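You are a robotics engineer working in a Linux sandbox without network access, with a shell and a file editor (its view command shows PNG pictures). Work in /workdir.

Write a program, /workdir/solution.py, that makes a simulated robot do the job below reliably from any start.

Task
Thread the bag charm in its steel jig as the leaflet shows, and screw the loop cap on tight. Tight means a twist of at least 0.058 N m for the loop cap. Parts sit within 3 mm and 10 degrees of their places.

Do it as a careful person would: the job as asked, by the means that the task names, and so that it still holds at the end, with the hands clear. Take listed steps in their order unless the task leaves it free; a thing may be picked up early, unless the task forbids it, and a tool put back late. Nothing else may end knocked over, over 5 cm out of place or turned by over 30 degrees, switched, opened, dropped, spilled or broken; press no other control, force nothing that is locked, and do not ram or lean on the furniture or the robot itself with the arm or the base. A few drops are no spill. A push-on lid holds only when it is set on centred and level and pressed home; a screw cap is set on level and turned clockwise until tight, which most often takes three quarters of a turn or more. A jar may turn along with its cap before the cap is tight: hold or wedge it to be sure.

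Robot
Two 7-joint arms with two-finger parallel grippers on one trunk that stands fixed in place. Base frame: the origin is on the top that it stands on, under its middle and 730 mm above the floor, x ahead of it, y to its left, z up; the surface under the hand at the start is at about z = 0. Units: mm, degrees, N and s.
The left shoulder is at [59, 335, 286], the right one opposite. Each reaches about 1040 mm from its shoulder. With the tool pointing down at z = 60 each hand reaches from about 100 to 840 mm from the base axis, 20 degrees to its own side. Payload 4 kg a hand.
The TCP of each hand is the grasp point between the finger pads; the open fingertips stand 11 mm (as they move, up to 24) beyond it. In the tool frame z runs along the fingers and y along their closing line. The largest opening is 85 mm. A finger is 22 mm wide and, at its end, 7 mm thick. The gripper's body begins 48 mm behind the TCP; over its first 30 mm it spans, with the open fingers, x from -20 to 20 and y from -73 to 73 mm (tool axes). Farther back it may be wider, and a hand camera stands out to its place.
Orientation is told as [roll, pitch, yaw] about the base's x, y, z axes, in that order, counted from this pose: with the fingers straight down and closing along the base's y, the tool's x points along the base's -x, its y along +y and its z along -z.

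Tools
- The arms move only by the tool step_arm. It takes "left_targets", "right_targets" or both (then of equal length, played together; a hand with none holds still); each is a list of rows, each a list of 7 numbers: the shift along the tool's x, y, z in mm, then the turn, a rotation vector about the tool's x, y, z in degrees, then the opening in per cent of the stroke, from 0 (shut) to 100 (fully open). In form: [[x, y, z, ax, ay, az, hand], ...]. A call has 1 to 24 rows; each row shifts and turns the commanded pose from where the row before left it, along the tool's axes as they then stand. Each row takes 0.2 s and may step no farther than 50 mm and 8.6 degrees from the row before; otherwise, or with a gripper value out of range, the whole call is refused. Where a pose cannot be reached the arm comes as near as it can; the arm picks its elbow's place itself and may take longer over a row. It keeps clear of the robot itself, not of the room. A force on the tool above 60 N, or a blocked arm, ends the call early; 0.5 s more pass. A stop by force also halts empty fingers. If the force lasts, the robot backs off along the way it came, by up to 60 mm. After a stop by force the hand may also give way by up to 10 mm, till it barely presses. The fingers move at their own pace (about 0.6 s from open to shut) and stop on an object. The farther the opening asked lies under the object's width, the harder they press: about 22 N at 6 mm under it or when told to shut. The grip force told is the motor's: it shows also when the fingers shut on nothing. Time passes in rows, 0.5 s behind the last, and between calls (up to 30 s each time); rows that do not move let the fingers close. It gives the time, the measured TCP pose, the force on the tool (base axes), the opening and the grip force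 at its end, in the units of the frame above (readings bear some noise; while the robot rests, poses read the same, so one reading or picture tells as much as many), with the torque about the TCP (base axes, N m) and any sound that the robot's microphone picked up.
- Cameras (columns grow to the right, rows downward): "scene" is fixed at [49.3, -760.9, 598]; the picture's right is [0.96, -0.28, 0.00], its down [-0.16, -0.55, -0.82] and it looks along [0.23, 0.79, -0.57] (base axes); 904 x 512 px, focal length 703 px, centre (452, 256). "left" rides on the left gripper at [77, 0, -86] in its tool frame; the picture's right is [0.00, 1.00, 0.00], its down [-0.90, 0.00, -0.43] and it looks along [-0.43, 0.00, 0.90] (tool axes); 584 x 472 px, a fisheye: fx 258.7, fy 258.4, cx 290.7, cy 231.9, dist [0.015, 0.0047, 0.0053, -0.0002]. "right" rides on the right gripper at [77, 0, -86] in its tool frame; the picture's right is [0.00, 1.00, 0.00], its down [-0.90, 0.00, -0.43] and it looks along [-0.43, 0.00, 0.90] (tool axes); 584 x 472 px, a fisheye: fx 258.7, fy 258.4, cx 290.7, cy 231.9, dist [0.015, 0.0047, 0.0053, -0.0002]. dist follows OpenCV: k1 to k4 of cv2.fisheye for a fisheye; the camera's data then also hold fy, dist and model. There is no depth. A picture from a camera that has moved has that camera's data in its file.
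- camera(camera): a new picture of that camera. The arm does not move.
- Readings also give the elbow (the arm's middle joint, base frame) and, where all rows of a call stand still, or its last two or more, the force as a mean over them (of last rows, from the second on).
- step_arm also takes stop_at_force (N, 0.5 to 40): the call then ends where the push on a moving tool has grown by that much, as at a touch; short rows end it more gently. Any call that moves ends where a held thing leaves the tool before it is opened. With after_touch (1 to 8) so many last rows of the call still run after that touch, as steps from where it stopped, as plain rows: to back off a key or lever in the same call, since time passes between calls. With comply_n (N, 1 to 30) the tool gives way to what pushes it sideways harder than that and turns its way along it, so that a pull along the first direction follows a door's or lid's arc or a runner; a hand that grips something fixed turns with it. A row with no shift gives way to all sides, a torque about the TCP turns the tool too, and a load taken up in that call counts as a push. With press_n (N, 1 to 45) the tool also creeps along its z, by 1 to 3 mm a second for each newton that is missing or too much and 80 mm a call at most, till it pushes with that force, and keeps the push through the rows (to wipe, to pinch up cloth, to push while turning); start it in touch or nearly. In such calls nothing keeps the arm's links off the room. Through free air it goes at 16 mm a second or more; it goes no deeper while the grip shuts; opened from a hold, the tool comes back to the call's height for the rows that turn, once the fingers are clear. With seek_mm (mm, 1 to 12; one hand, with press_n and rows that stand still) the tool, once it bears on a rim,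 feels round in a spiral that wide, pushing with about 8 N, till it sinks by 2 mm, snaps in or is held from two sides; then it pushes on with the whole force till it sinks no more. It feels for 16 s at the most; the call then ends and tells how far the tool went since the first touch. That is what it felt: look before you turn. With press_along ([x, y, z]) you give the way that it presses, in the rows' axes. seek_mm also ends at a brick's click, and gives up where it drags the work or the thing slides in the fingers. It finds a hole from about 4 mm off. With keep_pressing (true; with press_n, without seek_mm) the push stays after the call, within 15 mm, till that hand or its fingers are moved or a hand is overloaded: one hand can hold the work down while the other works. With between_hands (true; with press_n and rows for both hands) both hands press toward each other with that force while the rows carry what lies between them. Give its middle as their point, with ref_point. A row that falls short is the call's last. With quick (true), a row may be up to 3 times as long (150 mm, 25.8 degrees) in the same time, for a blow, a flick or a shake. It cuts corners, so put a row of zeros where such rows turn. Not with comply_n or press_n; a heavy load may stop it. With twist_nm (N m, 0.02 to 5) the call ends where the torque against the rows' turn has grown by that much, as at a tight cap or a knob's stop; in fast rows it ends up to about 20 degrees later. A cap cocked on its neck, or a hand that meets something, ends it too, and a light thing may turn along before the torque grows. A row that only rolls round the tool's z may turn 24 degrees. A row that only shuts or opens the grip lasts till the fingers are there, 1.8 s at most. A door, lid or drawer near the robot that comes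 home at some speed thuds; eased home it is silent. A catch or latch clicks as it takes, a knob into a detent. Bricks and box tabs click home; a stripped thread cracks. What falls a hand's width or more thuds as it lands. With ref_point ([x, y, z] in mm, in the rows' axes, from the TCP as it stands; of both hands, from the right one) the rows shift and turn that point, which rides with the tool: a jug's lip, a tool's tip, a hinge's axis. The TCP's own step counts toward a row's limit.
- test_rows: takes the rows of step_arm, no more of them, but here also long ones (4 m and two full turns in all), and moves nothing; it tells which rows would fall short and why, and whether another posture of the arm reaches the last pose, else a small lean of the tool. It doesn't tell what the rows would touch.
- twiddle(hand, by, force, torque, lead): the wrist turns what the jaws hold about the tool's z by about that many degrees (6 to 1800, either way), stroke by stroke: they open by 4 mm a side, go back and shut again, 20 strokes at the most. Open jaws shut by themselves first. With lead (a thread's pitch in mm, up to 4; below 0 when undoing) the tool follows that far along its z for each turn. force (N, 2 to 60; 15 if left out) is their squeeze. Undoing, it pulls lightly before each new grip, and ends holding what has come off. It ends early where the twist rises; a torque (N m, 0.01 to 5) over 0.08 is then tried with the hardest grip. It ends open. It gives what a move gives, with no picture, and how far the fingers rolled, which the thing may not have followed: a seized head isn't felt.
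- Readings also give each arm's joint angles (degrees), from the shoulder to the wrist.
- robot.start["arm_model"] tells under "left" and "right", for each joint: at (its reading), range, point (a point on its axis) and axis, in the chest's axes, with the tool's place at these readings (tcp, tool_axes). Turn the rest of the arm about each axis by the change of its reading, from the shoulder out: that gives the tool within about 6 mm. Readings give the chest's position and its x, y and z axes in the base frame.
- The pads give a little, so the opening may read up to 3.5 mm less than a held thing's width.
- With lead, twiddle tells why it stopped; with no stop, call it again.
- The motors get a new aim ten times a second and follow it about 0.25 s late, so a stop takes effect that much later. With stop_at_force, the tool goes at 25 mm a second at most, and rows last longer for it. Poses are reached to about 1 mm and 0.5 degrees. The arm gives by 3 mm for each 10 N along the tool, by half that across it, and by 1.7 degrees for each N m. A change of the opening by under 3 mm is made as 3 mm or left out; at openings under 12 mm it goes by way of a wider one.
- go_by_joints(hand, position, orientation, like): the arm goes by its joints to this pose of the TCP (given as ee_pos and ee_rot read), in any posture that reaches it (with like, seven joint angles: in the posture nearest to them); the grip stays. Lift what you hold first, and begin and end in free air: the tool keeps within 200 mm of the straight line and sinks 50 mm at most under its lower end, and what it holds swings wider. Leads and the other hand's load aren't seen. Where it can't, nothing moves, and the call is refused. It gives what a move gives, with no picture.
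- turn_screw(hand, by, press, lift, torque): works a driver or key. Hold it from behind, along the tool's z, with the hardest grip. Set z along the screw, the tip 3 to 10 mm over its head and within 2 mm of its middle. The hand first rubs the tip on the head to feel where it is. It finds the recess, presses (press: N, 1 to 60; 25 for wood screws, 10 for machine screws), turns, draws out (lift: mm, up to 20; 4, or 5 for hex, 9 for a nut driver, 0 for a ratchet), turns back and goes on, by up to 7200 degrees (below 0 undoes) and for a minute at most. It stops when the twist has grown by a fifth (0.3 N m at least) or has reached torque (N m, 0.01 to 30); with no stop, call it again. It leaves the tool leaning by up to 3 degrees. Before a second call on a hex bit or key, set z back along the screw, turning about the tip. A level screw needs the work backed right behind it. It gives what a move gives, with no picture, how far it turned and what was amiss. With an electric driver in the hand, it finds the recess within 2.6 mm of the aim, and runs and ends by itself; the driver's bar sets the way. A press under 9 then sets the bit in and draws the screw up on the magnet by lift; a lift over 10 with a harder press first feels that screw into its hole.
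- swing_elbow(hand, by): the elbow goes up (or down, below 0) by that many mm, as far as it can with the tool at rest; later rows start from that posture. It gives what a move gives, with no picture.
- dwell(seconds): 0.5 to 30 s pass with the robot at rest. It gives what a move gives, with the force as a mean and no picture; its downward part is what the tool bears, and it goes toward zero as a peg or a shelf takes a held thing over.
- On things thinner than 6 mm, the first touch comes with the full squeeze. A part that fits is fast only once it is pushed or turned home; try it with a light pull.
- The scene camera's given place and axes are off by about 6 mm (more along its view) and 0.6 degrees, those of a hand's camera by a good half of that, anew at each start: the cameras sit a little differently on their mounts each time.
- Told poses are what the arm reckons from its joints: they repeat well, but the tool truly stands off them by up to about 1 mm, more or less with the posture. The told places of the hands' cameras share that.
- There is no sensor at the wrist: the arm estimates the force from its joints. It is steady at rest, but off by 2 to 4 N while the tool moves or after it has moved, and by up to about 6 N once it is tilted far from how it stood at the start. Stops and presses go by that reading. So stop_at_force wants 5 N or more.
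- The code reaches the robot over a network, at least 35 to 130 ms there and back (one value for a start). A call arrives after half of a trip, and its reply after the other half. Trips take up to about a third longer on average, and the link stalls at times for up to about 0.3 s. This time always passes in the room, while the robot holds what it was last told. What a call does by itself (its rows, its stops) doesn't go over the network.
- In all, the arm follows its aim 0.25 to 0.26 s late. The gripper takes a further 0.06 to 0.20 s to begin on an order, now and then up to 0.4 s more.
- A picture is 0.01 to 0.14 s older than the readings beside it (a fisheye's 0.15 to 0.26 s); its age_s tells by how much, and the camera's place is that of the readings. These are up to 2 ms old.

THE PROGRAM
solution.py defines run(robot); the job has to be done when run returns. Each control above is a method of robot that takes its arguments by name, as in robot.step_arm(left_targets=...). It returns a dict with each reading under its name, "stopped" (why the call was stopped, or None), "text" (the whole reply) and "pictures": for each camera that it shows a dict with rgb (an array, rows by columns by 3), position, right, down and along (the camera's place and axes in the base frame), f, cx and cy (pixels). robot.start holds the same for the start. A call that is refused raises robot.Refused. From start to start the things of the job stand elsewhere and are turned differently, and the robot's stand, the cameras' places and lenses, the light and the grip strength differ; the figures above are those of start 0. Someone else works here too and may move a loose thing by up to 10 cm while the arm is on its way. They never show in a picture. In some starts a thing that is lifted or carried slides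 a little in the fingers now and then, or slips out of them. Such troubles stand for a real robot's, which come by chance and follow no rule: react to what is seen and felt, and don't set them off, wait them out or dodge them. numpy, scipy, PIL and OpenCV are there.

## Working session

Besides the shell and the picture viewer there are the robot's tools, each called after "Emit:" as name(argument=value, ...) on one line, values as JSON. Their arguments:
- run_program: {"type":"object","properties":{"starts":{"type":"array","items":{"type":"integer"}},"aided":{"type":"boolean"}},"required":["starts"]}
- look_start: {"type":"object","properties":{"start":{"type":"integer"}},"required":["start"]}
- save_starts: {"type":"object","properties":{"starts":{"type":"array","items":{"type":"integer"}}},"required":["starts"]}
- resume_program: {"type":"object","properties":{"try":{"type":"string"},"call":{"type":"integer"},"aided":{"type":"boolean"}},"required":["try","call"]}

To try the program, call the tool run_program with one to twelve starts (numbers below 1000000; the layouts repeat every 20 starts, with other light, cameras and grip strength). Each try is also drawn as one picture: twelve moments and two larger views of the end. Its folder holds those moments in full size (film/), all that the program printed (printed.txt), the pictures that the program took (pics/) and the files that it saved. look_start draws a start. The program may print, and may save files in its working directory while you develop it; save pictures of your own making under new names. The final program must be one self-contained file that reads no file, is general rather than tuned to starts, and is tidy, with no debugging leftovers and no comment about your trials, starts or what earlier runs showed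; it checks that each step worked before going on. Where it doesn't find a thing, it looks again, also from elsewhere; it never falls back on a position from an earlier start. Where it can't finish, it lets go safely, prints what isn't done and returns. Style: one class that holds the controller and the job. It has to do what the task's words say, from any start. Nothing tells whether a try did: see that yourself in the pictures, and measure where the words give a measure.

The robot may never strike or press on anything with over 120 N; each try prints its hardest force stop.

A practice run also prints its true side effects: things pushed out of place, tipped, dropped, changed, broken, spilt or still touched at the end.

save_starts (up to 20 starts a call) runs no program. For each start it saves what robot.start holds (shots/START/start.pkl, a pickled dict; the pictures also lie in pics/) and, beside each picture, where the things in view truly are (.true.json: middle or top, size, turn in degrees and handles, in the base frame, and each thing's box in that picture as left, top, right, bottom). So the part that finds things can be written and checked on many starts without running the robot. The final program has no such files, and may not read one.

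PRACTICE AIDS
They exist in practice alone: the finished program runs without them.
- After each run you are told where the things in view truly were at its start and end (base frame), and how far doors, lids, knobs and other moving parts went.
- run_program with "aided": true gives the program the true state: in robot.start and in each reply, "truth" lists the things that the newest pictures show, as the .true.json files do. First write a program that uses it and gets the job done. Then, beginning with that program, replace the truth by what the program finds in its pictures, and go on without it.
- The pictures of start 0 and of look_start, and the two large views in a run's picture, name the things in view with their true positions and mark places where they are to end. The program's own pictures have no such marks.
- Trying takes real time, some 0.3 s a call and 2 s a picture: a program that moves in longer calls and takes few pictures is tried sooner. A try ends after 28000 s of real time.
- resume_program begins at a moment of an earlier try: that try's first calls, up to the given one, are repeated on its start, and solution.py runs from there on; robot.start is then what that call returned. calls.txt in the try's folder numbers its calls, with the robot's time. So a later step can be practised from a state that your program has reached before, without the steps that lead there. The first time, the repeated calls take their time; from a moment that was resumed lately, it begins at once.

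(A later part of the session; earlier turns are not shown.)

```bash
cd /workdir && cat src/00_head.py src/10_motion.py src/20_sight.py
```

```text
"""Threads the bag charm in its jig and screws the loop cap on. Units: mm, degrees, N."""
from collections import namedtuple
from contextlib import suppress
from functools import partial
from itertools import product
from types import SimpleNamespace as Record

import cv2
import numpy as np
from scipy import ndimage
from scipy.sparse.csgraph import dijkstra
from scipy.spatial.distance import cdist
from scipy.spatial.transform import Rotation

HANDS = ("right", "left")
SIDE = {"left": 1.0, "right": -1.0}
X, Y, Z = np.eye(3)
DOWN = np.diag([-1.0, 1.0, -1.0])

# The gripper in its tool frame: the widest opening, the pads' far end and half width, the body's front, the camera.
STROKE, PAD_END, PAD_HALF, PALM = 85.0, 24.0, 11.0, -48.0
LENS = np.array([77.0, 0.0, -86.0])
EMPTY = np.zeros((0, 4))

# The work board (half length, half width, height) and what is fitted to it, in the board's frame.
BOARD = np.array([110.0, 190.0, 9.0])
JIG_AT, HOLDER_AT = np.array([-20.0, 0.0, 0.0]), np.array([72.0, 125.0, 0.0])
PINS = [(x, y) for x in (-62.0, 0.0) for y in (-155.0, -95.0, 95.0, 155.0)] + [(72.0, -125.0)]
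PLATE_TOP, JIG_TOP, SLOT_FLOOR = 19.0, 37.0, 21.0
LEAFLET_LEAN = 30.0

# The bar, measured from its foot.
BAR_LENGTH, COLLAR_TOP = 127.0, 36.0

# The cap: the TCP's height for a grip on its body and on its loop, its thread's pitch, the twist that is tight (N m),
# and the yaw to set it on with, so that its loop ends about in line with the bar's tag.
CAP_GRIP, LOOP_GRIP, PITCH, TIGHT, LOOP_YAW = 168.0, 179.0, 0.7, 0.058, 155.0

# Planning costs: laying a part down to take it anew, and a grasp that is only good for dragging.
DETOUR, SHAKY = 9.0, 200.0

# Hues as log(red / green), log(green / blue) against the table's.
HUES = {"wood": (0.18, 0.25), "aluminium": (-0.02, -0.07), "copper": (0.43, 0.32), "brass": (0.14, 0.49),
        "pink": (0.41, -0.24), "teal": (-1.06, -0.1), "purple": (0.35, -0.8)}

# The parts in the leaflet's order. A part's frame has z along the bar. Its bulk lies that far up from its middle,
# contrast tells how plainly its outline shows, and a reversible part may go on either way up.
BAR, CAP = "charm bar", "loop cap"
Part = namedtuple("Part", "shape colour width height bulk contrast reversible letter", defaults=[0, 1, False, None])
PARTS = {
    BAR: Part("bar", "brass", 3.2, BAR_LENGTH, bulk=-48.0, contrast=0.7),
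    "wooden bead": Part("ball", "wood", 18.0, 16.0, reversible=True),
    "aluminium cube": Part("cube", "aluminium", 14.0, 14.0, letter="Y"),
    "copper cube": Part("cube", "copper", 14.0, 14.0, reversible=True, letter="O"),
    "brass cube": Part("cube", "brass", 14.0, 14.0, letter="J"),
    "pink bead": Part("disc", "pink", 20.0, 10.0, reversible=True),
    "teal bead": Part("ball", "teal", 17.0, 15.0, reversible=True),
    CAP: Part("cap", "brass", 14.0, 14.0, bulk=3.0),
}
LOOK_ALIKES = {BAR: ["brass cube", CAP], "aluminium cube": ["pink bead"], "brass cube": [CAP], CAP: ["brass cube"]}
LETTERS = {
    "Y": [[(0, -3.7), (0, -2), (0, -0.3), (1.25, 1.6), (2.5, 3.5)], [(0, -0.3), (-1.25, 1.6), (-2.5, 3.5)]],
    "O": [[(2.9 * np.cos(angle), 3.3 * np.sin(angle)) for angle in np.linspace(0, 2 * np.pi, 11)]],
    "J": [[(-0.6, 3.1), (1.5, 3.1), (1.5, 0.5), (1.5, -2.1), (0.7, -3.2), (-1.1, -3.2), (-2.2, -1.9)]],
}


class Failed(Exception):
    """A step that did not work."""


class OutOfReach(Failed):
    """A pose that an arm cannot take, or has no clear way to."""


class Lost(Exception):
    """A thing that cannot be found."""


def unit(v):
    v = np.asarray(v, float)
    return v / (np.linalg.norm(v, axis=-1, keepdims=True) + 1e-12)


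def turn(axis, angle):
    """Rotation matrices about an axis, for one angle or many."""
    return Rotation.from_rotvec(np.multiply.outer(angle, axis), degrees=True).as_matrix()


def heading(v):
    return np.degrees(np.arctan2(v[..., 1], v[..., 0]))


def frame(z, near_x):
    """Axes (as columns) with the given z, and x as near as can be to near_x."""
    z = unit(z)
    y = unit(np.cross(z, near_x))
    return np.stack([np.cross(y, z), y, np.broadcast_to(z, y.shape)], -1)


class CharmJob:
    """Finds each part with the hand cameras, threads it by sight and touch, and tightens the cap."""

    def __init__(self, robot):
        self.robot, self.state = robot, robot.start
        self.random = np.random.default_rng(0)
        self.read_arms()
        self.aim = {hand: self.pose(hand) for hand in HANDS}
        self.opening = dict.fromkeys(HANDS, STROKE)
        self.load = dict.fromkeys(HANDS, EMPTY)
        self.lens = dict.fromkeys(HANDS, np.zeros(6))
        self.trail = dict.fromkeys(HANDS, ())
        self.equations, self.table_hue, self.last_seen, self.done = {}, {}, {}, []
        self.doubted, self.inverted = np.inf, False
        self.board = self.jig = self.bar = self.leaflet = self.map = None

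    # ------------------------------------------------------------------ arm model

    def read_arms(self):
        """Takes the shoulders, link lengths and joint ranges from the robot's own model."""
        self.arm = {}
        for hand in HANDS:
            model = self.robot.start["arm_model"][hand]
            point = np.array(model["point"] + [model["tcp"]]) + self.state["chest position"]
            shoulder = np.array([*point[0, :2], point[1, 2]])
            lengths = np.linalg.norm(np.diff([shoulder, *point[3::2]], axis=0), axis=1)
            self.arm[hand] = Record(shoulder=shoulder, lengths=lengths, range=np.array(model["range"]))

    def postures(self, hand, pos, axes):
        """Elbow-up joint angles for many tool poses, and how far each is from a limit or a singularity."""
        arm, side = self.arm[hand], SIDE[hand]
        upper, fore, tool = arm.lengths
        pos, axes = np.reshape(pos, (-1, 3)), np.reshape(axes, (-1, 3, 3))
        reach = pos - tool * axes[:, :, 2] - arm.shoulder
        span, out = np.linalg.norm(reach, axis=1), np.hypot(reach[:, 0], reach[:, 1])
        swing = np.degrees(np.arctan2(reach[:, 1], reach[:, 0]))
        elbow = np.arccos(np.clip((span ** 2 - upper ** 2 - fore ** 2) / (2 * upper * fore), -1, 1))
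        lean = np.arctan2(out, reach[:, 2]) - np.arctan2(fore * np.sin(elbow), upper + fore * np.cos(elbow))
        lean, elbow = np.degrees(lean), np.degrees(elbow)
        rest = np.swapaxes(turn(Z, swing) @ turn(Y, lean + elbow), 1, 2) @ axes * [-1, -1, 1]
        flip = np.where(rest[:, 0, 2] < -0.8 * np.hypot(rest[:, 0, 2], rest[:, 1, 2]), -1, 1)
        wrist = np.degrees([np.arctan2(flip * rest[:, 1, 2], flip * rest[:, 0, 2]),
                            flip * np.arccos(np.clip(rest[:, 2, 2], -1, 1)),
                            np.arctan2(flip * rest[:, 2, 1], -flip * rest[:, 2, 0])])
        joints = np.stack([-side * swing, lean, 0 * lean, elbow, side * wrist[0], wrist[1], side * wrist[2]], 1)
        room = np.minimum(joints - arm.range[:, 0], arm.range[:, 1] - joints)
        ease = np.min([room[:, 1:6].min(1), room[:, 6] / 2, abs(wrist[1]) - 6, elbow - 20, (out - 90) / 3,
                       (135 - abs(swing)) / 2], axis=0)
        return joints, ease

    def chain(self, hand, joints):
        """Elbow, wrist, tool place and tool axes for many postures."""
        arm, side = self.arm[hand], SIDE[hand]
        q = (np.reshape(joints, (-1, 7)) * [-side, 1, side, 1, side, 1, side]).T
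        upper = turn(Z, q[0]) @ turn(Y, q[1]) @ turn(Z, q[2])
        fore = upper @ turn(Y, q[3]) @ turn(Z, q[4])
        axes = fore @ turn(Y, q[5]) @ turn(Z, q[6]) * [-1, -1, 1]
        elbow = arm.shoulder + arm.lengths[0] * upper[:, :, 2]
        wrist = elbow + arm.lengths[1] * fore[:, :, 2]
        return elbow, wrist, wrist + arm.lengths[2] * axes[:, :, 2], axes

    @staticmethod
    def finger_end(gap):
        """How far the fingertips stand beyond the TCP at an opening."""
        return PAD_END - 57.0 + np.sqrt(57.0 ** 2 - (gap / 2 - 6.2) ** 2)

    def finger_balls(self, gap):
        """The two fingers as balls (x, y, z, radius) in the tool frame."""
        end, half = self.finger_end(gap), gap / 2
        rim = [*product(np.linspace(-PAD_HALF, PAD_HALF, 9), [0]), *product((-PAD_HALF, PAD_HALF), (3, 6, 9, 13))]
        balls = [(x, half + y, end - z, 0) for x, z in rim for y in (0, 7)]
        balls += [(x, half + 8, end - z, 8) for x in (-4, 4) for z in (18, 30)]
        return np.concatenate([balls, np.multiply(balls, [1, -1, 1, 1])])

    @staticmethod
    def hand_balls(gap):
        """The knuckles, body, cameras and wrist as balls in the tool frame."""
        half = gap / 2
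        paired = [(0, half + 18, -26, 20), (0, half + 22, -45, 20), (0, 45, -62, 24), (0, 18, -72, 24),
                  (68, 24, -158, 27)]
        middle = [(0, 0, z, 41) for z in range(-105, -290, -25)]
        middle += [(85, 0, -103, 26), (55, 0, -125, 15), (-45, 0, -110, 28)]
        return np.concatenate([paired, np.multiply(paired, [1, -1, 1, 1]), middle])

    def tool_balls(self, gap):
        return np.concatenate([self.hand_balls(gap), self.finger_balls(gap)[::3]])

    @staticmethod
    def carried(balls, pos, axes):
        """Tool-frame balls in the base frame, for many tool poses."""
        centres = np.reshape(pos, (-1, 1, 3)) + balls[:, :3] @ np.swapaxes(np.reshape(axes, (-1, 3, 3)), 1, 2)
        return np.concatenate([centres, np.broadcast_to(balls[:, 3:], (*centres.shape[:2], 1))], 2)

    def arm_balls(self, hand, joints, tool):
        """The arm's links and the given tool balls in the base frame, for many postures."""
        elbow, wrist, pos, axes = self.chain(hand, joints)
        shoulder = self.arm[hand].shoulder
        links = [(shoulder + t * (elbow - shoulder), r) for t, r in ((0.5, 55), (0.75, 62), (1, 76))]
        links += [(elbow + t * (wrist - elbow), r) for t, r in ((0.25, 62), (0.5, 50), (0.75, 48), (1, 60))]
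        links = np.stack([np.column_stack([c, np.full(len(c), r)]) for c, r in links], 1)
        return np.concatenate([links, self.carried(tool, pos, axes)], 1)

    # ------------------------------------------------------------------ keeping clear

    def on_board(self, place):
        return self.board.pos + self.board.axes @ place

    def filled(self):
        """How far up from its foot the bar is covered."""
        return COLLAR_TOP + sum(PARTS[name].height for name in self.done if name != BAR)

    def fixtures(self):
        """The robot's stand, the walls and the leaflet as boxes (origin, axes, low corner, high corner)."""
        boxes = [(0 * Z, axes, (-45, -12, 0), (45, 12, 82)) for axes in turn(Z, np.arange(0, 180, 30.0))]
        boxes += [(0 * Z, np.eye(3), (-125, -24, z), (x, 24, 118)) for x, z in ((0, 0), (52, 50), (74, 82))]
        boxes.append((110 * Z, turn(Y, -13.0), (-24, -20, 0), (18, 20, 900)))
        boxes.append((110 * Z, turn(Y, -13.0), (-90, -90, 740), (90, 90, 950)))
        if self.board:
            boxes += [(self.board.pos, self.board.axes, low, high) for low, high in (
                ((-2000, 515, 0), (2000, 900, 2000)), ((-2000, -1200, 0), (2000, -640, 2000)),
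                ((385, -2000, 0), (900, 2000, 2000)))]
        if self.leaflet:
            boxes.append((self.leaflet.pos, self.leaflet.axes, (-1, -220, 0), (150, 220, 310)))
        return boxes

    def obstacles(self, with_bar):
        """All boxes that the arms keep off."""
        boxes = self.fixtures() + [(np.zeros(3), np.eye(3), (-2000, -2000, -500), (2000, 2000, 0))]
        if self.board:
            local = [(-BOARD, BOARD), (HOLDER_AT - (10, 19, 0), HOLDER_AT + (10, 19, 23))]
            local += [((x - 2, y - 2, 0), (x + 2, y + 2, 17)) for x, y in PINS]
            boxes += [(self.board.pos, self.board.axes, low, high) for low, high in local]
        if self.jig:
            boxes += [(self.jig.pos, self.jig.axes, (-x, -y, 0), (x, y, z))
                      for x, y, z in ((31, 41, PLATE_TOP), (11, 21, JIG_TOP))]
        if self.bar and with_bar:
            boxes += [(self.bar.pos, self.bar.axes, (-r, -r, 0), (r, r, z))
                      for r, z in ((9, self.filled() + 15 * (CAP in self.done)), (3, BAR_LENGTH))]
        return boxes

    @staticmethod
    def distances(points, boxes):
        """How far each point is from each box; negative inside it."""
        origins, axes, low, high = (np.float32(column) for column in zip(*boxes))
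        middles = np.einsum("bi,bij->jb", origins, axes) + (low + high).T / 2
        out = abs(np.float32(points) @ axes.T - middles[:, None]) - (high - low).T[:, None] / 2
        return np.sqrt(np.square(np.maximum(out, 0)).sum(0)) + np.minimum(out.max(0), 0)

    def clearance(self, hand, balls, with_bar=True):
        """For many sets of balls, the least distance of each set to every obstacle and to the other arm."""
        centres, radii = balls[..., :3], balls[..., 3]
        boxes = self.distances(centres.reshape(-1, 3), self.obstacles(with_bar)).reshape(*radii.shape, -1)
        gaps = list((boxes - radii[..., None]).min(1).T)
        for arm in self.arm.values():
            offset = centres - arm.shoulder
            column = np.hypot(np.hypot(offset[..., 0], offset[..., 1]), np.maximum(offset[..., 2], 0)) - 50
            gaps.append((np.minimum(column, np.linalg.norm(offset, axis=2) - 76) - radii).min(1))
        other = self.other(hand)
        bulk = np.array([(0, 0, -25, 75), (25, 0, -125, 90), (0, 0, -230, 55)])
        if self.pose(other)[0][2] < 400:
            bulk = np.concatenate([self.hand_balls(self.gap(other)), [(0, 0, 6, 20 + self.gap(other) / 2)]])
        apart = [(np.linalg.norm(centres - ball[:3], axis=2) - ball[3] - radii).min(1)
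                 for ball in self.arm_balls(other, self.joints(other), bulk)[0]]
        return np.stack(gaps + [np.min(apart, 0) - 15], 1)

    def rate_poses(self, hand, pos, axes, gap, with_bar=True, fingers=True):
        """A cost for each tool pose: infinite out of reach or too near something, zero when easy."""
        joints, ease = self.postures(hand, pos, axes)
        cost = np.full(len(joints), np.inf)
        good = ease > 3
        if good.any():
            tool = self.tool_balls(gap) if fingers else self.hand_balls(gap)
            room = self.clearance(hand, self.arm_balls(hand, joints[good], tool), with_bar).min(1)
            squeeze = np.maximum(1 - ease[good] / 18, 0) ** 2 + np.maximum(1 - room / 30, 0) ** 2
            cost[good] = np.where(room > 4, 3 * squeeze, np.inf)
        return cost

    def room_at(self, hand, joints):
        """The clearances of an arm and its load, for many postures."""
        tool = np.concatenate([self.tool_balls(self.opening[hand]), self.load[hand]])
        return self.clearance(hand, self.arm_balls(hand, joints, tool))

    def way_is_clear(self, hand, start, end):
        """Whether the straight way between two postures keeps about as far off everything as its ends do."""
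        room = self.room_at(hand, np.linspace(start, end, int(abs(end - start).max()) + 8))
        ends = np.minimum(room[0], room[-1])
        return bool((room >= np.minimum(np.minimum(0.6 * ends, ends - 1), 20)).all())

    # ------------------------------------------------------------------ moving

    @staticmethod
    def other(hand):
        return HANDS[1 - HANDS.index(hand)]

    def joints(self, hand):
        return np.array(self.state[hand + "_joint angles"])

    def pose(self, hand):
        """The measured place and axes of a tool."""
        axes = Rotation.from_euler("xyz", self.state[hand + "_ee_rot"], degrees=True).as_matrix() @ DOWN
        return np.array(self.state[hand + "_ee_pos"]), axes

    def gap(self, hand):
        return self.state[hand + "_finger_gap"]

    @staticmethod
    def rest_pose(hand):
        return np.array([390.0, 325.0 * SIDE[hand], 510.0]), turn(Y, -10.0) @ turn(Z, 180.0) @ DOWN

    def hop(self, hand, pos, axes, joints, splits=3):
        """One straight move by the joints. Where the tool would bow out far, the robot takes a way of its own
        choosing: such a move, or one that it refuses, is made in halves."""
        way = np.linspace(self.joints(hand), joints, 9)
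        _, _, places, turns = self.chain(hand, way)
        sag = min(places[0, 2], pos[2]) - places[:, 2].min()
        bow = np.linalg.norm(places - np.linspace(places[0], pos, 9), axis=1).max()
        if sag < 35 and bow < 170:
            angles = Rotation.from_matrix(axes @ DOWN).as_euler("xyz", degrees=True)
            with suppress(self.robot.Refused):
                self.state = self.robot.go_by_joints(hand=hand, position=pos.tolist(), orientation=angles.tolist(),
                                                     like=joints.tolist())
                self.trail[hand] = [self.aim[hand], *self.trail[hand][:11]]
                self.aim[hand] = self.pose(hand) if self.state["stopped"] else (pos, axes)
                if self.state["stopped"]:
                    raise Failed(f"the {hand} arm was stopped on its way ({self.state['stopped']})")
                return
        if not splits:
            raise OutOfReach(f"the {hand} arm cannot get there")
        self.hop(hand, places[4], turns[4], way[4], splits - 1)
        self.hop(hand, pos, axes, joints, splits - 1)

    def waypoints(self, hand, here, goal):
        """Poses that a way may pass: the last ones taken, some over and round its ends, and a grid over the work."""
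        stops = list(self.trail[hand])
        for pos, axes in (here, goal):
            level = frame(-Z, axes[:, 0])
            stops += [(pos - 50 * axes[:, 2], axes), (pos + (90, 0, 50), axes)]
            stops += zip(pos + self.random.normal((20, 0, 80), 50, (20, 3)),
                         turn(self.random.normal(0, 15, (20, 3)), 1.0) @ axes)
            for height in (90, 150, 210, 270, 340):
                if height > pos[2]:
                    stops.append((np.array([*pos[:2], height]), axes))
                stops.append((np.array([*(pos - 150 * axes[:, 2])[:2], height]), level))
            for x, y, z in ((300, 0, 230), (400, 100, 300), (250, 100, 320), (330, 250, 340), (300, -100, 230),
                            (180, -60, 210), (200, -170, 130), (330, -180, 200)):
                stops.append((np.array([x, y * SIDE[hand], z], float), level))
        return stops

    def travel(self, hand, pos, axes):
        """Takes the tool to a pose in free air by the shortest clear chain of joint moves."""
        stops = [self.aim[hand], (pos, axes)] + self.waypoints(hand, self.aim[hand], (pos, axes))
        joints, ease = self.postures(hand, [p for p, _ in stops], [a for _, a in stops])
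        joints[0], ease[0] = self.joints(hand), 1
        room = self.room_at(hand, joints).min(1)
        room[:2] = np.inf
        usable, toll = (ease > 0) & (room > 3), 12 + 3 * np.maximum(24 - room, 0)
        length = toll[:, None] + toll + np.linalg.norm((joints[:, None] - joints) * (1, 1, 1, 1, 0.5, 0.7, 0.3), axis=2)
        length *= np.outer(usable, usable)
        clear = set()
        while True:
            after = dijkstra(length, indices=1, return_predecessors=True)[1]
            if after[0] < 0:
                raise OutOfReach(f"no clear way for the {hand} arm")
            route = [0]
            while route[-1] != 1:
                route.append(after[route[-1]])
            for leg in sorted(zip(route, route[1:]), key=min):
                if leg not in clear and not self.way_is_clear(hand, *joints[list(leg)]):
                    length[leg] = length[leg[::-1]] = 0
                    break
                clear.add(leg)
            else:
                break
        for stop in route[1:]:
            self.hop(hand, *stops[stop], joints[stop])

    def park(self, hand):
        pos, axes = self.rest_pose(hand)
        if np.linalg.norm(self.pose(hand)[0] - pos) > 5:
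            self.travel(hand, pos, axes)

    def play(self, hand, rows, **options):
        """Plays rows of shifts and turns with the opening that was last asked for."""
        opening = 100 * self.opening[hand] / STROKE
        self.state = self.robot.step_arm(**{hand + "_targets": [[*map(float, row), opening] for row in rows]},
                                         **options)

    def slide(self, hand, pos, axes=None, step=10.0, **options):
        """Moves the tool in a straight line. Tells whether it went all the way."""
        start, start_axes = self.aim[hand]
        axes = start_axes if axes is None else axes
        shift = pos - start
        spin = Rotation.from_matrix(start_axes.T @ axes).as_rotvec(degrees=True)
        count = int(np.clip(np.ceil(max(np.linalg.norm(shift) / step, np.linalg.norm(spin) / 5)), 1, 24))
        self.play(hand, [[*shift @ start_axes @ turn(spin, i / count) / count, *spin / count]
                         for i in range(count)], **options)
        reached = self.pose(hand)
        if self.state["stopped"]:
            pos = start + unit(shift) * ((reached[0] - start) @ unit(shift))
        on_line = np.linalg.norm(reached[0] - pos) < 3 and abs(reached[1] - axes).max() < 0.03
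        self.aim[hand] = (pos, axes) if on_line else reached
        return on_line and not self.state["stopped"]

    def shift(self, hand, by, **options):
        return self.slide(hand, self.aim[hand][0] + by, **options)

    def set_grip(self, hand, gap):
        self.opening[hand] = float(gap)
        self.play(hand, [np.zeros(6)])

    def feel(self, hand):
        """The mean force and torque on a tool at rest."""
        self.state = self.robot.dwell(seconds=1.5)
        return np.array([*self.state[hand + "_ft_force"], *self.state[hand + "_ft_torque"]])

    def easiest(self, hand, pos, axes, cost=0.0):
        """Of many tool poses the one that costs least with the way to it."""
        pos, axes = np.array(pos), np.array(axes)
        effort = abs(self.postures(hand, pos, axes)[0] - self.joints(hand)).max(1) / 150
        cost = cost + effort + self.rate_poses(hand, pos, axes, self.opening[hand])
        if np.isinf(cost.min()):
            raise OutOfReach(f"the {hand} hand cannot get there")
        return pos[cost.argmin()], axes[cost.argmin()]

    # ------------------------------------------------------------------ cameras

    def snap(self, hand):
        """A picture by a hand's camera at rest, as lightness and two hues, with all that places it."""
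        self.state = self.robot.dwell(seconds=0.5)
        picture = self.robot.camera(camera=hand)["pictures"][hand]
        rgb = cv2.GaussianBlur(np.asarray(picture["rgb"], np.float32), (0, 0), 0.6)
        tones = np.log(rgb + 6) @ np.float32([[1 / 3, 1, 0], [1 / 3, -1, 1], [1 / 3, 0, -1]])
        view = Record(hand=hand, tones=tones, eye=np.array(picture["position"]), tool=self.pose(hand),
                      axes=np.stack([picture[key] for key in ("right", "down", "along")], 1), gap=self.gap(hand),
                      focal=np.array([picture["f"], picture["fy"]]), bend=np.array(picture["dist"]),
                      centre=np.array([picture["cx"], picture["cy"]]))
        view.clear = self.clear_pixels(view)
        return view

    def look(self, hand, target, toward, distance, camera_side=(0, 0, 0)):
        """A picture of a target from about the given direction, in a list that is empty if out of reach."""
        self.park(self.other(hand))
        aside, options = frame(toward, (0.6, 0.8, 0.01)), []
        for off, around in [(0, 0)] + [(off, around) for off in (12, 26) for around in range(0, 360, 60)]:
            sight = -aside @ turn(Z, around) @ turn(Y, off) @ Z
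            rolled = frame(sight, (0.6, 0.8, 0.01)) @ turn(Z, np.arange(0, 360, 30.0))
            for slant in (-8.0, 8.0, 24.0):
                for farther in (1.0, 1.35):
                    for axes in rolled @ turn(Y, slant):
                        cost = off / 12 + 5 * farther + 3 * axes[2, 2] - 3 * axes[:, 0] @ camera_side
                        options.append((target - sight * distance * farther - axes @ LENS, axes, cost))
        pos, axes, cost = map(np.array, zip(*options))
        any_opening = np.concatenate([self.tool_balls(gap) for gap in np.linspace(0, STROKE, 4)])
        cost[self.clearance(hand, self.carried(any_opening, pos, axes)).min(1) < 6] = np.inf
        try:
            self.travel(hand, *self.easiest(hand, pos, axes, cost))
        except OutOfReach:
            return []
        if self.opening[hand] < STROKE:
            self.set_grip(hand, STROKE)
        return [self.snap(hand)]

    def clear_pixels(self, view):
        """One where a picture shows the room, zero on the lens's rim and on the hand's own fingers."""
        clear = np.zeros(view.tones.shape[:2], np.float32)
        cv2.circle(clear, (clear.shape[1] // 2, clear.shape[0] // 2), clear.shape[1] // 2 - 8, 1, -1)
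        half, end = view.gap / 2, self.finger_end(view.gap)
        sections = [(11.5, half - 0.5, half + 8, end), (11.5, half - 0.5, half + 8, end - 10),
                    (11.5, half - 0.5, half + 20, end - 14), (14, half - 0.5, half + 36, end - 38),
                    (20, half / 2 - 2, half + 45, end - 52), (20, 0, 85, PALM - 20), (45, 0, 85, PALM - 40)]
        blocks = list(zip(sections, sections[1:])) + [((24, 0, 45, PALM + 3), sections[-1])]
        for side in (1, -1):
            for block in blocks:
                corners = np.array([(x, side * y, z) for w, *ys, z in block for x in (w, -w) for y in ys])
                pixels = self.project(view, view.tool[0] + corners @ view.tool[1].T)
                cv2.fillConvexPoly(clear, cv2.convexHull(np.int32(pixels.round())), 0)
        return clear

    def project(self, view, points, lens=None):
        """The pixels that show points of the base frame."""
        lens = self.lens[view.hand] if lens is None else lens
        local = (points - view.eye - view.axes @ lens[:3]) @ (view.axes @ turn(lens[3:6], 1.0))
        aside = np.sqrt(local[..., 0] ** 2 + local[..., 1] ** 2) + 1e-9
        angle = np.minimum(np.arctan2(aside, local[..., 2]), 1.6)
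        spread = angle * np.polyval([*view.bend[::-1], 1], angle ** 2)
        return view.centre + view.focal * local[..., :2] * (spread / aside)[..., None]

    @staticmethod
    def sample(image, pixels):
        return cv2.remap(image, np.float32(pixels), None, cv2.INTER_LINEAR)

    def known_edges(self, view, board):
        """Short pieces of the board's and the fingers' outlines, each with the dark side on its left."""
        x, y, yaw, growth = board
        axes, lines = turn(Z, yaw), []
        corners = (BOARD + (growth, growth, 0)) * [(1, -1, 1), (1, 1, 1), (-1, 1, 1), (-1, -1, 1)]
        eye = (view.eye - self.board.pos) @ self.board.axes
        for first, last in zip(corners, np.roll(corners, -1, 0)):
            outward = unit(np.cross(last - first, Z))
            if eye @ outward < BOARD @ abs(outward) + 10:
                lines.append(np.linspace(first, last, 50)[1:-1] @ axes.T + (x, y, 0))
        half, end = view.gap / 2, self.finger_end(view.gap)
        for first, last in (((11, half + 1, end - 3.8), (11, half + 6, end - 3.8)),
                            ((-7, half + 0.1, end), (4, half + 0.1, end)),
                            ((-11, half, end - 24), (-11, half, end - 6))):
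            for side in (1, -1):
                lines.append(view.tool[0] + np.linspace(first, last, 4)[::side] * (1, side, 1) @ view.tool[1].T)
        return np.concatenate([np.stack([line[:-1], line[1:]], 1) for line in lines])

    def edge_equations(self, view, values, reach):
        """What the known edges in a picture say of the lens and the board, as normal equations."""
        def drawn(values):
            return self.project(view, self.known_edges(view, values[6:]), values)

        ends = drawn(values)
        middles, normals = ends.mean(1), unit(ends[:, 1] - ends[:, 0])[:, ::-1] * (-1, 1)
        steps = np.arange(-reach, reach, 0.1)
        across = np.exp(self.sample(view.tones, middles[:, None] + steps[:, None] * normals[:, None])[..., 0])
        rise = ndimage.gaussian_filter1d(across, 6, order=1)
        offsets = steps[rise.argmax(1)]
        good = (rise.max(1) > 0.8) & (self.sample(view.clear, [middles + (reach + 3) * normals])[0] > 0.9)
        slopes = np.transpose([((drawn(values + step).mean(1) - middles) * normals).sum(1) * 100
                               for step in np.eye(10) / 100])
        on_finger = (np.arange(len(ends)) >= len(ends) - 18)[:, None]
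        pose_error = np.hstack([slopes[:, :6] * ~on_finger * (0.4, 0.4, 0.4, 0.08, 0.08, 0.08),
                                slopes[:, :3] * on_finger * 0.25])
        noise = np.where(good, 0.1 + reach / 20 + offsets ** 2, 1e9)
        weighted = np.linalg.solve(np.diag(noise) + pose_error @ pose_error.T, slopes).T
        return weighted @ np.column_stack([slopes, offsets + slopes @ values])

    def calibrate(self, hand, views):
        """Finds how a hand's camera truly sits, and where the board is, from edges of known shape."""
        guess = np.array([0] * 6 + [*self.board.pos[:2], heading(self.board.axes[:, 0]), -0.3])
        trust = np.array([4, 4, 8, 0.3, 0.3, 0.3, 15, 15, 3, 0.2]) ** -2.0
        self.lens[hand] = guess
        for reach in (22, 22, 14, 14, 8, 8, 5, 4, 3, 3):
            self.equations[hand] = np.column_stack([np.diag(trust), trust * guess])
            self.refine_lens(hand, views, reach)

    def refine_lens(self, hand, views, reach=4):
        """Adds more pictures to the fit of a hand's camera."""
        self.equations[hand] += sum(self.edge_equations(view, self.lens[hand], reach) for view in views)
        self.lens[hand] = np.linalg.solve(self.equations[hand][:, :-1], self.equations[hand][:, -1])
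```

```bash
cd /workdir && cat src/21_fit.py src/22_find.py
```

```text
    # ------------------------------------------------------------------ outlines of things

    @staticmethod
    def strokes(points, faces=(0, 0), radius=0.0, dark=0.0, weight=1.0):
        """Rows (middle, direction, two face normals, radius, dark inside) for an edge through the points."""
        points = np.asarray(points, float)
        rows = np.zeros((len(points) - 1, 14))
        rows[:, :3], rows[:, 3:6] = (points[1:] + points[:-1]) / 2, np.diff(points, axis=0) * weight
        rows[:, 6:9], rows[:, 9:12] = faces
        rows[:, 12:] = radius, dark
        return rows

    @staticmethod
    def circle(radius, z, count=16):
        return turn(Z, np.linspace(0, 360, count + 1)) @ (radius, 0, z)

    @staticmethod
    def turned(rows, axes):
        return np.column_stack([(rows[:, :12].reshape(-1, 4, 3) @ axes.T).reshape(-1, 12), rows[:, 12:]])

    def tube(self, points, radius, **options):
        """The outline of a round rod through the points."""
        return np.concatenate([self.strokes(points[::way], radius=radius, **options) for way in (1, -1)])

    def rim(self, radius, z, face, slope=0.0, **options):
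        """A round edge between a face (None for the mantle) and a surface that leans by the slope."""
        rows = self.strokes(self.circle(radius, z, 20), **options)
        outward = unit(rows[:, :3] * (1, 1, 0))
        rows[:, 6:9], rows[:, 9:12] = outward if face is None else face, unit(outward + slope * Z)
        return rows

    def box(self, half, low, high, step, **options):
        """The edges of an upright block."""
        rows = []
        corners = np.array([(1, -1, 0), (1, 1, 0), (-1, 1, 0), (-1, -1, 0)]) * (*half, 0)
        for first, last in zip(corners, np.roll(corners, -1, 0)):
            along = unit(last - first)
            edges = ((first + high * Z, last + high * Z, Z), (first + low * Z, last + low * Z, -Z),
                     (last + low * Z, last + high * Z, along))
            for start, end, face in edges[:3 if high > low else 1]:
                points = np.linspace(start, end, int(np.linalg.norm(end - start) / step) + 2)
                rows.append(self.strokes(points, (np.cross(along, Z), face), **options))
        return np.concatenate(rows)

    def outline(self, name):
        """The edges that a thing can show, in its own frame, with z along its hole."""
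        if name == "leaflet":
            corners = np.array([(0, 210, 8), (0, 210, 305), (0, -210, 305), (0, -210, 8)])
            return np.concatenate([self.strokes(np.linspace(first, last, 20), dark=1)
                                   for first, last in zip(corners, np.roll(corners, -1, 0))])
        if name == "jig":
            return np.concatenate([self.box((30, 40), BOARD[2], PLATE_TOP, 12),
                                   self.box((9.5, 19.5), PLATE_TOP, JIG_TOP, 8),
                                   self.box((2.1, 11.7), JIG_TOP, JIG_TOP, 5)])
        if name == "rod":
            bare = np.outer(np.linspace(self.filled() + 1, BAR_LENGTH, 20), Z)
            below = self.rim(6, COLLAR_TOP, Z)
            if self.done[1:]:
                below = self.outline(self.done[-1])
                below[:, 2] += self.filled() - PARTS[self.done[-1]].height / 2
                below[:, 3:6] /= 4
            return np.concatenate([self.tube(bare, 1.6), self.rim(1.6, BAR_LENGTH, Z), below])
        if name == BAR:
            side = np.column_stack([np.zeros(8), (0, 4, 8, 11, 11, 11, 11, 7), (0, 0, 0, 3, 9, 15, 21, 25)])
            rows = np.concatenate([self.outline("rod"), self.strokes(side), self.strokes(side * (1, -1, 1)),
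                                   self.tube(np.outer((27, 31, 35), Z), 6)])
            rows[:, 2] -= BAR_LENGTH / 2
            return rows
        part = PARTS[name]
        radius, top = part.width / 2, part.height / 2
        hole = self.strokes(self.circle(2.7, top - 0.3, 12), (Z, Z), dark=1, weight=1.5)
        rows = [self.turned(hole, DOWN)] + [hole] * (part.shape != "cap")
        if part.shape == "ball":
            spokes = Rotation.create_group("I").apply(unit((1, 0.3, 0.1)))
            rows += [self.strokes([-spoke / 2, spoke / 2], radius=radius) for spoke in spokes]
        elif part.shape == "disc":
            rows.append(self.tube(np.outer(np.linspace(-3, 3, 3), Z), radius))
            for end in (1, -1):
                rows += [self.rim(radius, end * (top - 2), None, end), self.rim(radius - 2, end * top, end * Z, end)]
        elif part.shape == "cube":
            rows.append(self.box((radius, radius), -top, top, 4))
            for line in LETTERS[part.letter]:
                drawn = self.tube([(radius, *point) for point in line], 0.7, faces=(X, X), dark=1)
                rows += [self.turned(drawn, axes) for axes in turn(Z, np.arange(0, 360, 90.0))]
        else:
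            rows += [self.tube(np.outer(np.linspace(-6, 4, 5), Z), radius), self.rim(radius - 0.3, 5, Z),
                     self.rim(radius - 0.3, -top, -Z), self.tube(self.circle(5, 0)[:, [0, 2, 1]] + 11.5 * Z, 1.2)]
        return np.concatenate(rows)

    def evidence(self, outline, view, pos, axes, reach=0.6, behind_fingers=True):
        """For many poses, how plainly a picture shows each edge of an outline, and how much each counts."""
        sight = unit(np.einsum("hi,hij->hj", view.eye - pos - axes @ outline[:, :3].mean(0), axes))
        across = np.cross(outline[:, 3:6], sight[:, None])
        length = np.sqrt(np.einsum("hni,hni->hn", across, across)) + 1e-9
        facing = np.maximum(sight @ outline[:, 6:9].T, sight @ outline[:, 9:12].T)
        weight = length * np.clip(1.8 * facing + ~outline[:, 6:9].any(1), 0, 1)
        tones = []
        for side in (-reach, reach):
            points = outline[:, :3] + across * ((outline[:, 12] + side) / length)[..., None]
            pixels = self.project(view, pos[:, None] + points @ np.swapaxes(axes, 1, 2))
            tones.append(self.sample(view.tones, pixels))
        step = (tones[1] - tones[0]) * np.float32([1, 2, 2])
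        contrast = np.where(outline[:, 13] > 0, step[..., 0], np.sqrt(np.einsum("hni,hni->hn", step, step)) - 0.04)
        if behind_fingers:
            weight = weight * self.sample(view.clear, pixels)
        return np.arcsinh(contrast / 0.1), weight

    def match(self, outline, views, pos, axes, reach=0.6, **options):
        """For many poses, how well the pictures bear out an outline."""
        total = count = 0
        for view in views:
            shown, weight = self.evidence(outline, view, pos, axes, reach, **options)
            total, count = total + (shown * weight).sum(1), count + weight.sum(1)
        return total / (count + 10)

    def search(self, score, pos, axes, shifts, turns, rounds=10, scale=1.0):
        """The best pose near the given ones: rounds of ever smaller random shifts and turns (as rows)."""
        pos, axes = np.reshape(pos, (-1, 3)), np.reshape(axes, (-1, 3, 3))
        for index in range(rounds):
            marks = np.concatenate([score(pos[i:i + 300], axes[i:i + 300], 0.5 + 0.7 * scale)
                                    for i in range(0, len(pos), 300)])
            kept = np.argsort(-marks)[:max(40 >> index, 3)]
            if index == rounds - 1:
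                return Record(pos=pos[kept[0]], axes=axes[kept[0]], mark=marks[kept[0]])
            picks = np.resize(kept, max(600 >> index, 150))
            steps = scale * self.random.normal(size=(len(picks), len(shifts) + len(turns)))
            steps *= (self.random.random(steps.shape) < 0.45) & (np.arange(len(picks)) >= len(kept))[:, None]
            pos = pos[picks] + steps[:, :len(shifts)] @ shifts
            axes = turn(steps[:, len(shifts):] @ turns, 1.0) @ axes[picks]
            scale *= 0.75

    @staticmethod
    def ways_up(part):
        """The axes with which a part can rest on a level floor, but for its yaw."""
        lying = list(turn(X, 90.0) @ turn(Z, np.arange(0, 360, 30.0)))
        ways = {"cube": Rotation.create_group("O").as_matrix(), "bar": lying[3::6] * 5 + [np.eye(3)],
                "cap": [np.eye(3), lying[0]] * 4 + lying}
        return np.array(ways.get(part.shape, [np.eye(3), DOWN] * 12 + lying))

    @staticmethod
    def bulk(name, thing):
        return thing.pos + PARTS[name].bulk * thing.axes[..., 2]

    @staticmethod
    def spine(name):
        """Points along a part's axis, in its own frame, that lie near all of it."""
        reach = max(PARTS[name].height / 2 - 8, 0)
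        return np.outer(np.linspace(-reach, reach, int(reach / 7) + 1), Z)

    def fit_part(self, name, views, near):
        """The pose of a loose part whose bulk lies near a place."""
        part, outline, count = PARTS[name], self.outline(name), 12000 if name == BAR else 3000
        ways_up, lowest = self.ways_up(part), min(part.width, part.height) / 2

        def score(pos, axes, reach):
            up = abs(axes[:, 2])
            level = {"cube": up.max(1), "ball": up[:, 2], "disc": up[:, 2]}.get(
                part.shape, np.maximum(up[:, 2], np.hypot(up[:, 0], up[:, 1])))
            skew = np.minimum(np.arccos(np.minimum(level, 1)), 0.15) * (name != BAR)
            sunk = np.maximum(self.floor(pos) + lowest - 1 - pos[:, 2], 0)
            return self.match(outline, views, pos, axes, reach) - 0.5 * skew - 0.1 * sunk

        pos = near + self.random.normal(size=(count, 3)) * 2.5
        axes = turn(Z, self.random.uniform(0, 360, count)) @ self.random.choice(ways_up, count)
        leaning = np.arange(count) % 4 == 0
        pos[:, 2] = self.floor(pos) + max(lowest, 5) + leaning * self.random.uniform(0, 6, count)
        swing = 120 / max(part.width, part.height)
        axes = turn(self.random.normal(size=(count, 3)) * (10 + 2.5 * swing) * leaning[:, None], 1.0) @ axes
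        found = self.search(score, pos - part.bulk * axes[:, :, 2], axes, np.eye(3), np.eye(3) * (1 + swing), rounds=6)
        others = {"cube": found.axes @ ways_up}.get(part.shape, found.axes @ turn(Z, np.arange(0, 180, 10.0)))
        if part.shape in ("ball", "disc"):
            others = Rotation.random(1500, random_state=self.random).as_matrix()
        places = found.pos + np.outer(np.arange(-21, 22, 1.5) if name == BAR else 0, found.axes[:, 2])
        pos, axes = zip(*product(places, [found.axes, *others, np.eye(3)]))
        found = self.search(score, pos, axes, np.eye(3), found.axes.T * [[1 + swing], [1 + swing], [10]], scale=0.5)
        upright = abs(found.axes[2, 2])
        resting = self.floor(found.pos) + (part.height if upright > 0.9 else part.width) / 2
        if abs(found.pos[2] - resting) < 2 and (upright > 0.99 or upright < 0.1) and name != BAR:
            found.pos[2] = resting
        return found

    def refit(self, name, views, guess, shifts, turns, count=600, **options):
        """The pose that the pictures show near a guess; shifts and turns (as rows) are its usual errors."""
        outline, shifts, turns = self.outline(name), np.array(shifts), np.array(turns)
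        per_shift, per_turn = np.linalg.pinv(shifts), np.linalg.pinv(turns)

        def score(pos, axes, reach):
            spin = np.degrees(np.cross(guess.axes.T, np.swapaxes(axes, 1, 2)).sum(1) / 2)
            error = np.hstack([(pos - guess.pos) @ per_shift, spin @ per_turn])
            return self.match(outline, views, pos, axes, reach, **options) - 0.03 * np.log1p(error ** 2).sum(1)

        pos = guess.pos + 2 * self.random.normal(size=(count, len(shifts))) @ shifts
        axes = turn(2 * self.random.normal(size=(count, len(turns))) @ turns, 1.0) @ guess.axes
        return self.search(score, pos, axes, shifts, turns, rounds=9, scale=0.8)

    # ------------------------------------------------------------------ finding things

    def find_board(self, view):
        """The dark rectangle of the board's size in a picture, or None."""
        cell = 2.5
        grid = np.stack(np.meshgrid(np.arange(40, 700, cell), np.arange(-500, 500, cell), BOARD[2]), -1)[:, :, 0]
        pixels = self.project(view, grid)
        light, seen = self.sample(view.tones, pixels)[..., 0], self.sample(view.clear, pixels) > 0.9
        best, least = None, 45.0
        for darker in (0.3, 0.45, 0.6, 0.8):
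            dark = np.uint8(seen & (light < np.percentile(light[seen], 60) - darker))
            dark = cv2.morphologyEx(dark, cv2.MORPH_OPEN, np.ones((9, 9)))
            for outline in cv2.findContours(dark, cv2.RETR_EXTERNAL, cv2.CHAIN_APPROX_SIMPLE)[0]:
                middle, size, yaw = cv2.minAreaRect(outline)
                yaw = (yaw + 90 * (size[0] > size[1]) + 90) % 180 - 90
                misfit = abs(np.sort(size) * cell - 2 * BOARD[:2]).sum()
                if misfit < least:
                    best, least = Record(pos=np.array([*grid[0, 0, :2] + cell * np.array(middle), 0]),
                                         axes=turn(Z, yaw)), misfit
        return best

    def find_leaflet(self, views):
        """Finds the white sheet that leans behind the board."""
        places = self.random.uniform((110, -120, 0), (230, 120, 0), (8000, 3))
        axes = self.board.axes @ turn(Z, self.random.uniform(-15, 15, len(places))) @ turn(Y, LEAFLET_LEAN)
        self.leaflet = self.search(partial(self.match, self.outline("leaflet"), views),
                                   self.board.pos + places @ self.board.axes.T, axes,
                                   np.array([X, Y]) / 2, np.array([Z]) / 6, rounds=5, scale=8)

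    def find_jig(self, views, guess):
        """Finds the jig near a guess, or else wherever it may have been moved, and with it the bar that it holds."""
        found = self.refit("jig", views, guess, [2 * X, 2 * Y], [3 * Z])
        if found.mark < 0.8:
            found = self.search(partial(self.match, self.outline("jig"), views),
                                guess.pos + self.random.uniform(-105, 105, (20000, 3)) * (1, 1, 0),
                                guess.axes @ turn(Z, self.random.uniform(-35, 35, 20000)),
                                np.array([X, Y]), np.array([1.5 * Z]), scale=3)
        if found.mark < 0.7:
            raise Lost("the jig does not stand on the work board")
        self.jig = found
        if BAR in self.done:
            self.bar = self.bar_in_jig()

    def lay_out_map(self):
        """A grid of 2 mm on the table and the board, over all the room where parts may lie."""
        local = np.stack(np.meshgrid(np.arange(-400, 260, 2.0), np.arange(-580, 510, 2.0), 0.0), -1)[:, :, 0]
        grid = self.board.pos + local @ self.board.axes.T
        grid[..., 2] = self.floor(grid)
        self.map = Record(grid=grid, seen=0.0, marks=dict.fromkeys(HUES, 0.0))

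    def learn_table(self, hand, views):
        """Takes the table's hue in a hand's pictures as that camera's white."""
        grid = self.map.grid
        table = grid[(grid[..., 2] == 0) & (np.linalg.norm(grid - self.board.pos, axis=-1) < 260)][None, ::5]
        hues = [self.sample(view.tones, pixels)[self.sample(view.clear, pixels) > 0.9]
                for view in views for pixels in [self.project(view, table)]]
        self.table_hue[hand] = np.median(np.concatenate(hues), 0)[1:]

    def likeness(self, colour, hand, tones):
        """How near the tones come to a colour, from zero to one."""
        hue, hues = np.array(HUES[colour]), tones[..., 1:] - self.table_hue[hand]
        if colour == "aluminium":
            return np.exp(-(np.linalg.norm(hues - hue, axis=-1) / 0.13) ** 4)
        strength = np.clip(hues @ hue / (hue @ hue), 0.8, 1.2)
        off = np.linalg.norm(hues - strength[..., None] * hue, axis=-1) / (0.04 + 0.12 * np.linalg.norm(hue))
        return np.exp(-off ** 2)

    def mask_fixed(self, view):
        """Leaves the leaflet's print, the standing bar and its beads out of what a picture tells of loose parts."""
        sheet = np.maximum(self.outline("leaflet")[:, :3], (0, -np.inf, 35))
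        cv2.fillPoly(view.clear, [np.int32(self.project(view, self.leaflet.pos + sheet @ self.leaflet.axes.T))], 0)
        for radius, height in ((10, self.filled()), (3, BAR_LENGTH)) if self.bar else ():
            rings = np.vstack([self.circle(radius, z) for z in np.linspace(0, height, 4)])
            pixels = self.project(view, self.bar.pos + rings @ self.bar.axes.T)
            cv2.fillConvexPoly(view.clear, cv2.convexHull(np.int32(pixels.round())), 0)

    def remember(self, view):
        """Enters a picture in the map: blobs of each colour, and for grey parts their dark hole."""
        self.mask_fixed(view)
        grid = self.map.grid
        pixels, sight = self.project(view, grid + 11 * Z), view.eye - grid
        tones, weight = self.sample(view.tones, pixels), ndimage.minimum_filter(self.sample(view.clear, pixels), 7)
        weight *= np.minimum(250 ** 2 * sight[..., 2] / np.linalg.norm(sight, axis=-1) ** 3, 1) ** 2
        self.map.seen += weight * (1 - self.map.seen / 2)
        for colour, marks in self.map.marks.items():
            if colour == "aluminium":
                light = self.sample(view.tones, self.project(view, grid + 13 * Z))[..., 0]
                lines = np.ones((1, 5)), np.ones((5, 1)), np.eye(5), np.eye(5)[::-1]
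                around = np.min([cv2.morphologyEx(light, cv2.MORPH_CLOSE, np.uint8(line)) for line in lines], 0)
                alike = cv2.GaussianBlur(np.minimum(around - light, 0.4), (0, 0), 1.2) / 0.2
                alike *= self.likeness(colour, view.hand, cv2.blur(tones, (7, 7)))
            else:
                alike = self.likeness(colour, view.hand, tones)
                alike = 1.5 * (cv2.GaussianBlur(alike, (0, 0), 2) - cv2.GaussianBlur(alike, (0, 0), 7))
            self.map.marks[colour] = marks + weight * (np.sqrt(np.maximum(alike, 0)) - marks / 2)

    def fade_map(self, kept):
        self.map.seen *= kept
        for marks in self.map.marks.values():
            marks *= kept

    def forget(self, place):
        """Clears the map where a part has been taken up or laid down."""
        self.fade_map(np.linalg.norm((self.map.grid - place)[..., :2], axis=-1) > 18)

    def renew_map(self):
        """Looks over the whole work area again, as things may have moved."""
        views = self.look_around()
        self.find_jig(views, self.jig)
        self.fade_map(0.1)
        for view in views:
            self.remember(view)

    def spots(self, colour):
        """The places where the map shows a loose part of a colour, the likeliest first."""
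        marks = (self.map.marks[colour] / (self.map.seen + 0.05)) ** 2
        peaks = (marks == ndimage.maximum_filter(marks, 11)) & (marks > 0.05)
        places, marks = self.map.grid[peaks] + 8 * Z, marks[peaks]
        marks *= (places[:, 0] > -150) & (self.distances(places, self.fixtures()).min(1) > 0)
        fittings = [(self.on_board(HOLDER_AT), (14, 23), 0.15 if colour == "wood" else 0.5)]
        fittings += [(self.on_board((x, y, 0)), (4, 4), 0.3) for x, y in PINS]
        if colour == "aluminium":
            fittings += [(self.jig.pos, (34, 44), 0.6), (self.jig.pos, (12, 22), 0.25)]
        for middle, reach, share in fittings:
            marks *= np.where((abs((places - middle) @ self.board.axes)[:, :2] < reach).all(1), share, 1)
        return [Record(pos=places[i], mark=marks[i]) for i in np.argsort(-marks) if marks[i] > 0.05]

    def look_around(self):
        """Pictures of the whole work area by both hands, from different heights and sides."""
        return [view for hand in HANDS for x, y, distance, (ahead, aside) in (
                    (50, 200, 320, (1, 0)), (-40, 240, 250, (0, -1)), (-50, 0, 230, (0, 1)), (-150, 150, 310, (-1, 0)))
                for view in self.look(hand, self.on_board((x, y * SIDE[hand], 0)), Z, distance,
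                                      (ahead, aside * SIDE[hand], 0))]

    def look_closely(self, hand, place):
        """Pictures of a place from three sides, past the jig and the robot's stand; they also go into the map and
        the lens's fit."""
        away, spread, slant = place - self.jig.pos, 120, (0.6, 0, 0.8)
        first = heading(away) if np.linalg.norm(away) < 100 else 180 * (place[0] > 250)
        if np.linalg.norm(place) < 90:
            first, spread, slant = heading(place), 50, (0.75, 0, 0.65)
        views = [view for way in turn(Z, first + self.random.uniform(-15, 15) + spread * np.arange(-1, 2))
                 for view in self.look(hand, place, way @ slant, 150)]
        for view in views:
            self.refine_lens(hand, [view])
            self.remember(view)
        return views

    def shows(self, name, views, found):
        """Whether a fitted outline is plain to see, and filled with the part's colour."""
        inside = self.bulk(name, found) + 5 * Rotation.create_group("I").apply(unit((1, 0.3, 0.1)))[None]
        alike = [self.likeness(PARTS[name].colour, view.hand, self.sample(view.tones, self.project(view, inside)))
                 for view in views]
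        return found.mark > 0.85 * PARTS[name].contrast and np.mean(alike) > 0.1

    def likeliest_place(self, name, least, tried):
        """The best spot on the map for a part that has not been tried yet, or None."""
        def promise(spot):
            known = {other for other, place in self.last_seen.items() if np.linalg.norm(spot.pos - place) < 15}
            return spot.mark * (3 if name in known else 1 if known.isdisjoint(LOOK_ALIKES.get(name, [])) else 0.3)

        spots = [spot for spot in self.spots(PARTS[name].colour)
                 if promise(spot) > least and all(np.linalg.norm(spot.pos - place) > 10 for place in tried)]
        return max(spots, key=promise).pos if spots else None

    def locate(self, name):
        """The pose of a loose part, and the hand that has seen it. Each round of the search asks less."""
        for least, favour in ((0.25, 0), (0.12, 0.1), (0.05, 0.25)):
            tried = []
            while len(tried) < 6 and (place := self.likeliest_place(name, least, tried)) is not None:
                tried.append(place)
                hand = "left" if place[1] > 0 else "right"
                views = self.look_closely(hand, place)
                near = [spot.pos for spot in self.spots(PARTS[name].colour) if np.linalg.norm(spot.pos - place) < 15]
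                if near and len(views) > 1:
                    fits = {kind: self.fit_part(kind, views, near[0]) for kind in [name] + LOOK_ALIKES.get(name, [])}
                    kind = max(fits, key=lambda kind: fits[kind].mark / PARTS[kind].contrast + favour * (kind == name))
                    if self.shows(kind, views, fits[kind]):
                        self.last_seen[kind] = self.bulk(kind, fits[kind])
                        if kind == name:
                            return fits[kind], hand
            self.renew_map()
        raise Lost(f"the {name} is nowhere to be seen")
```

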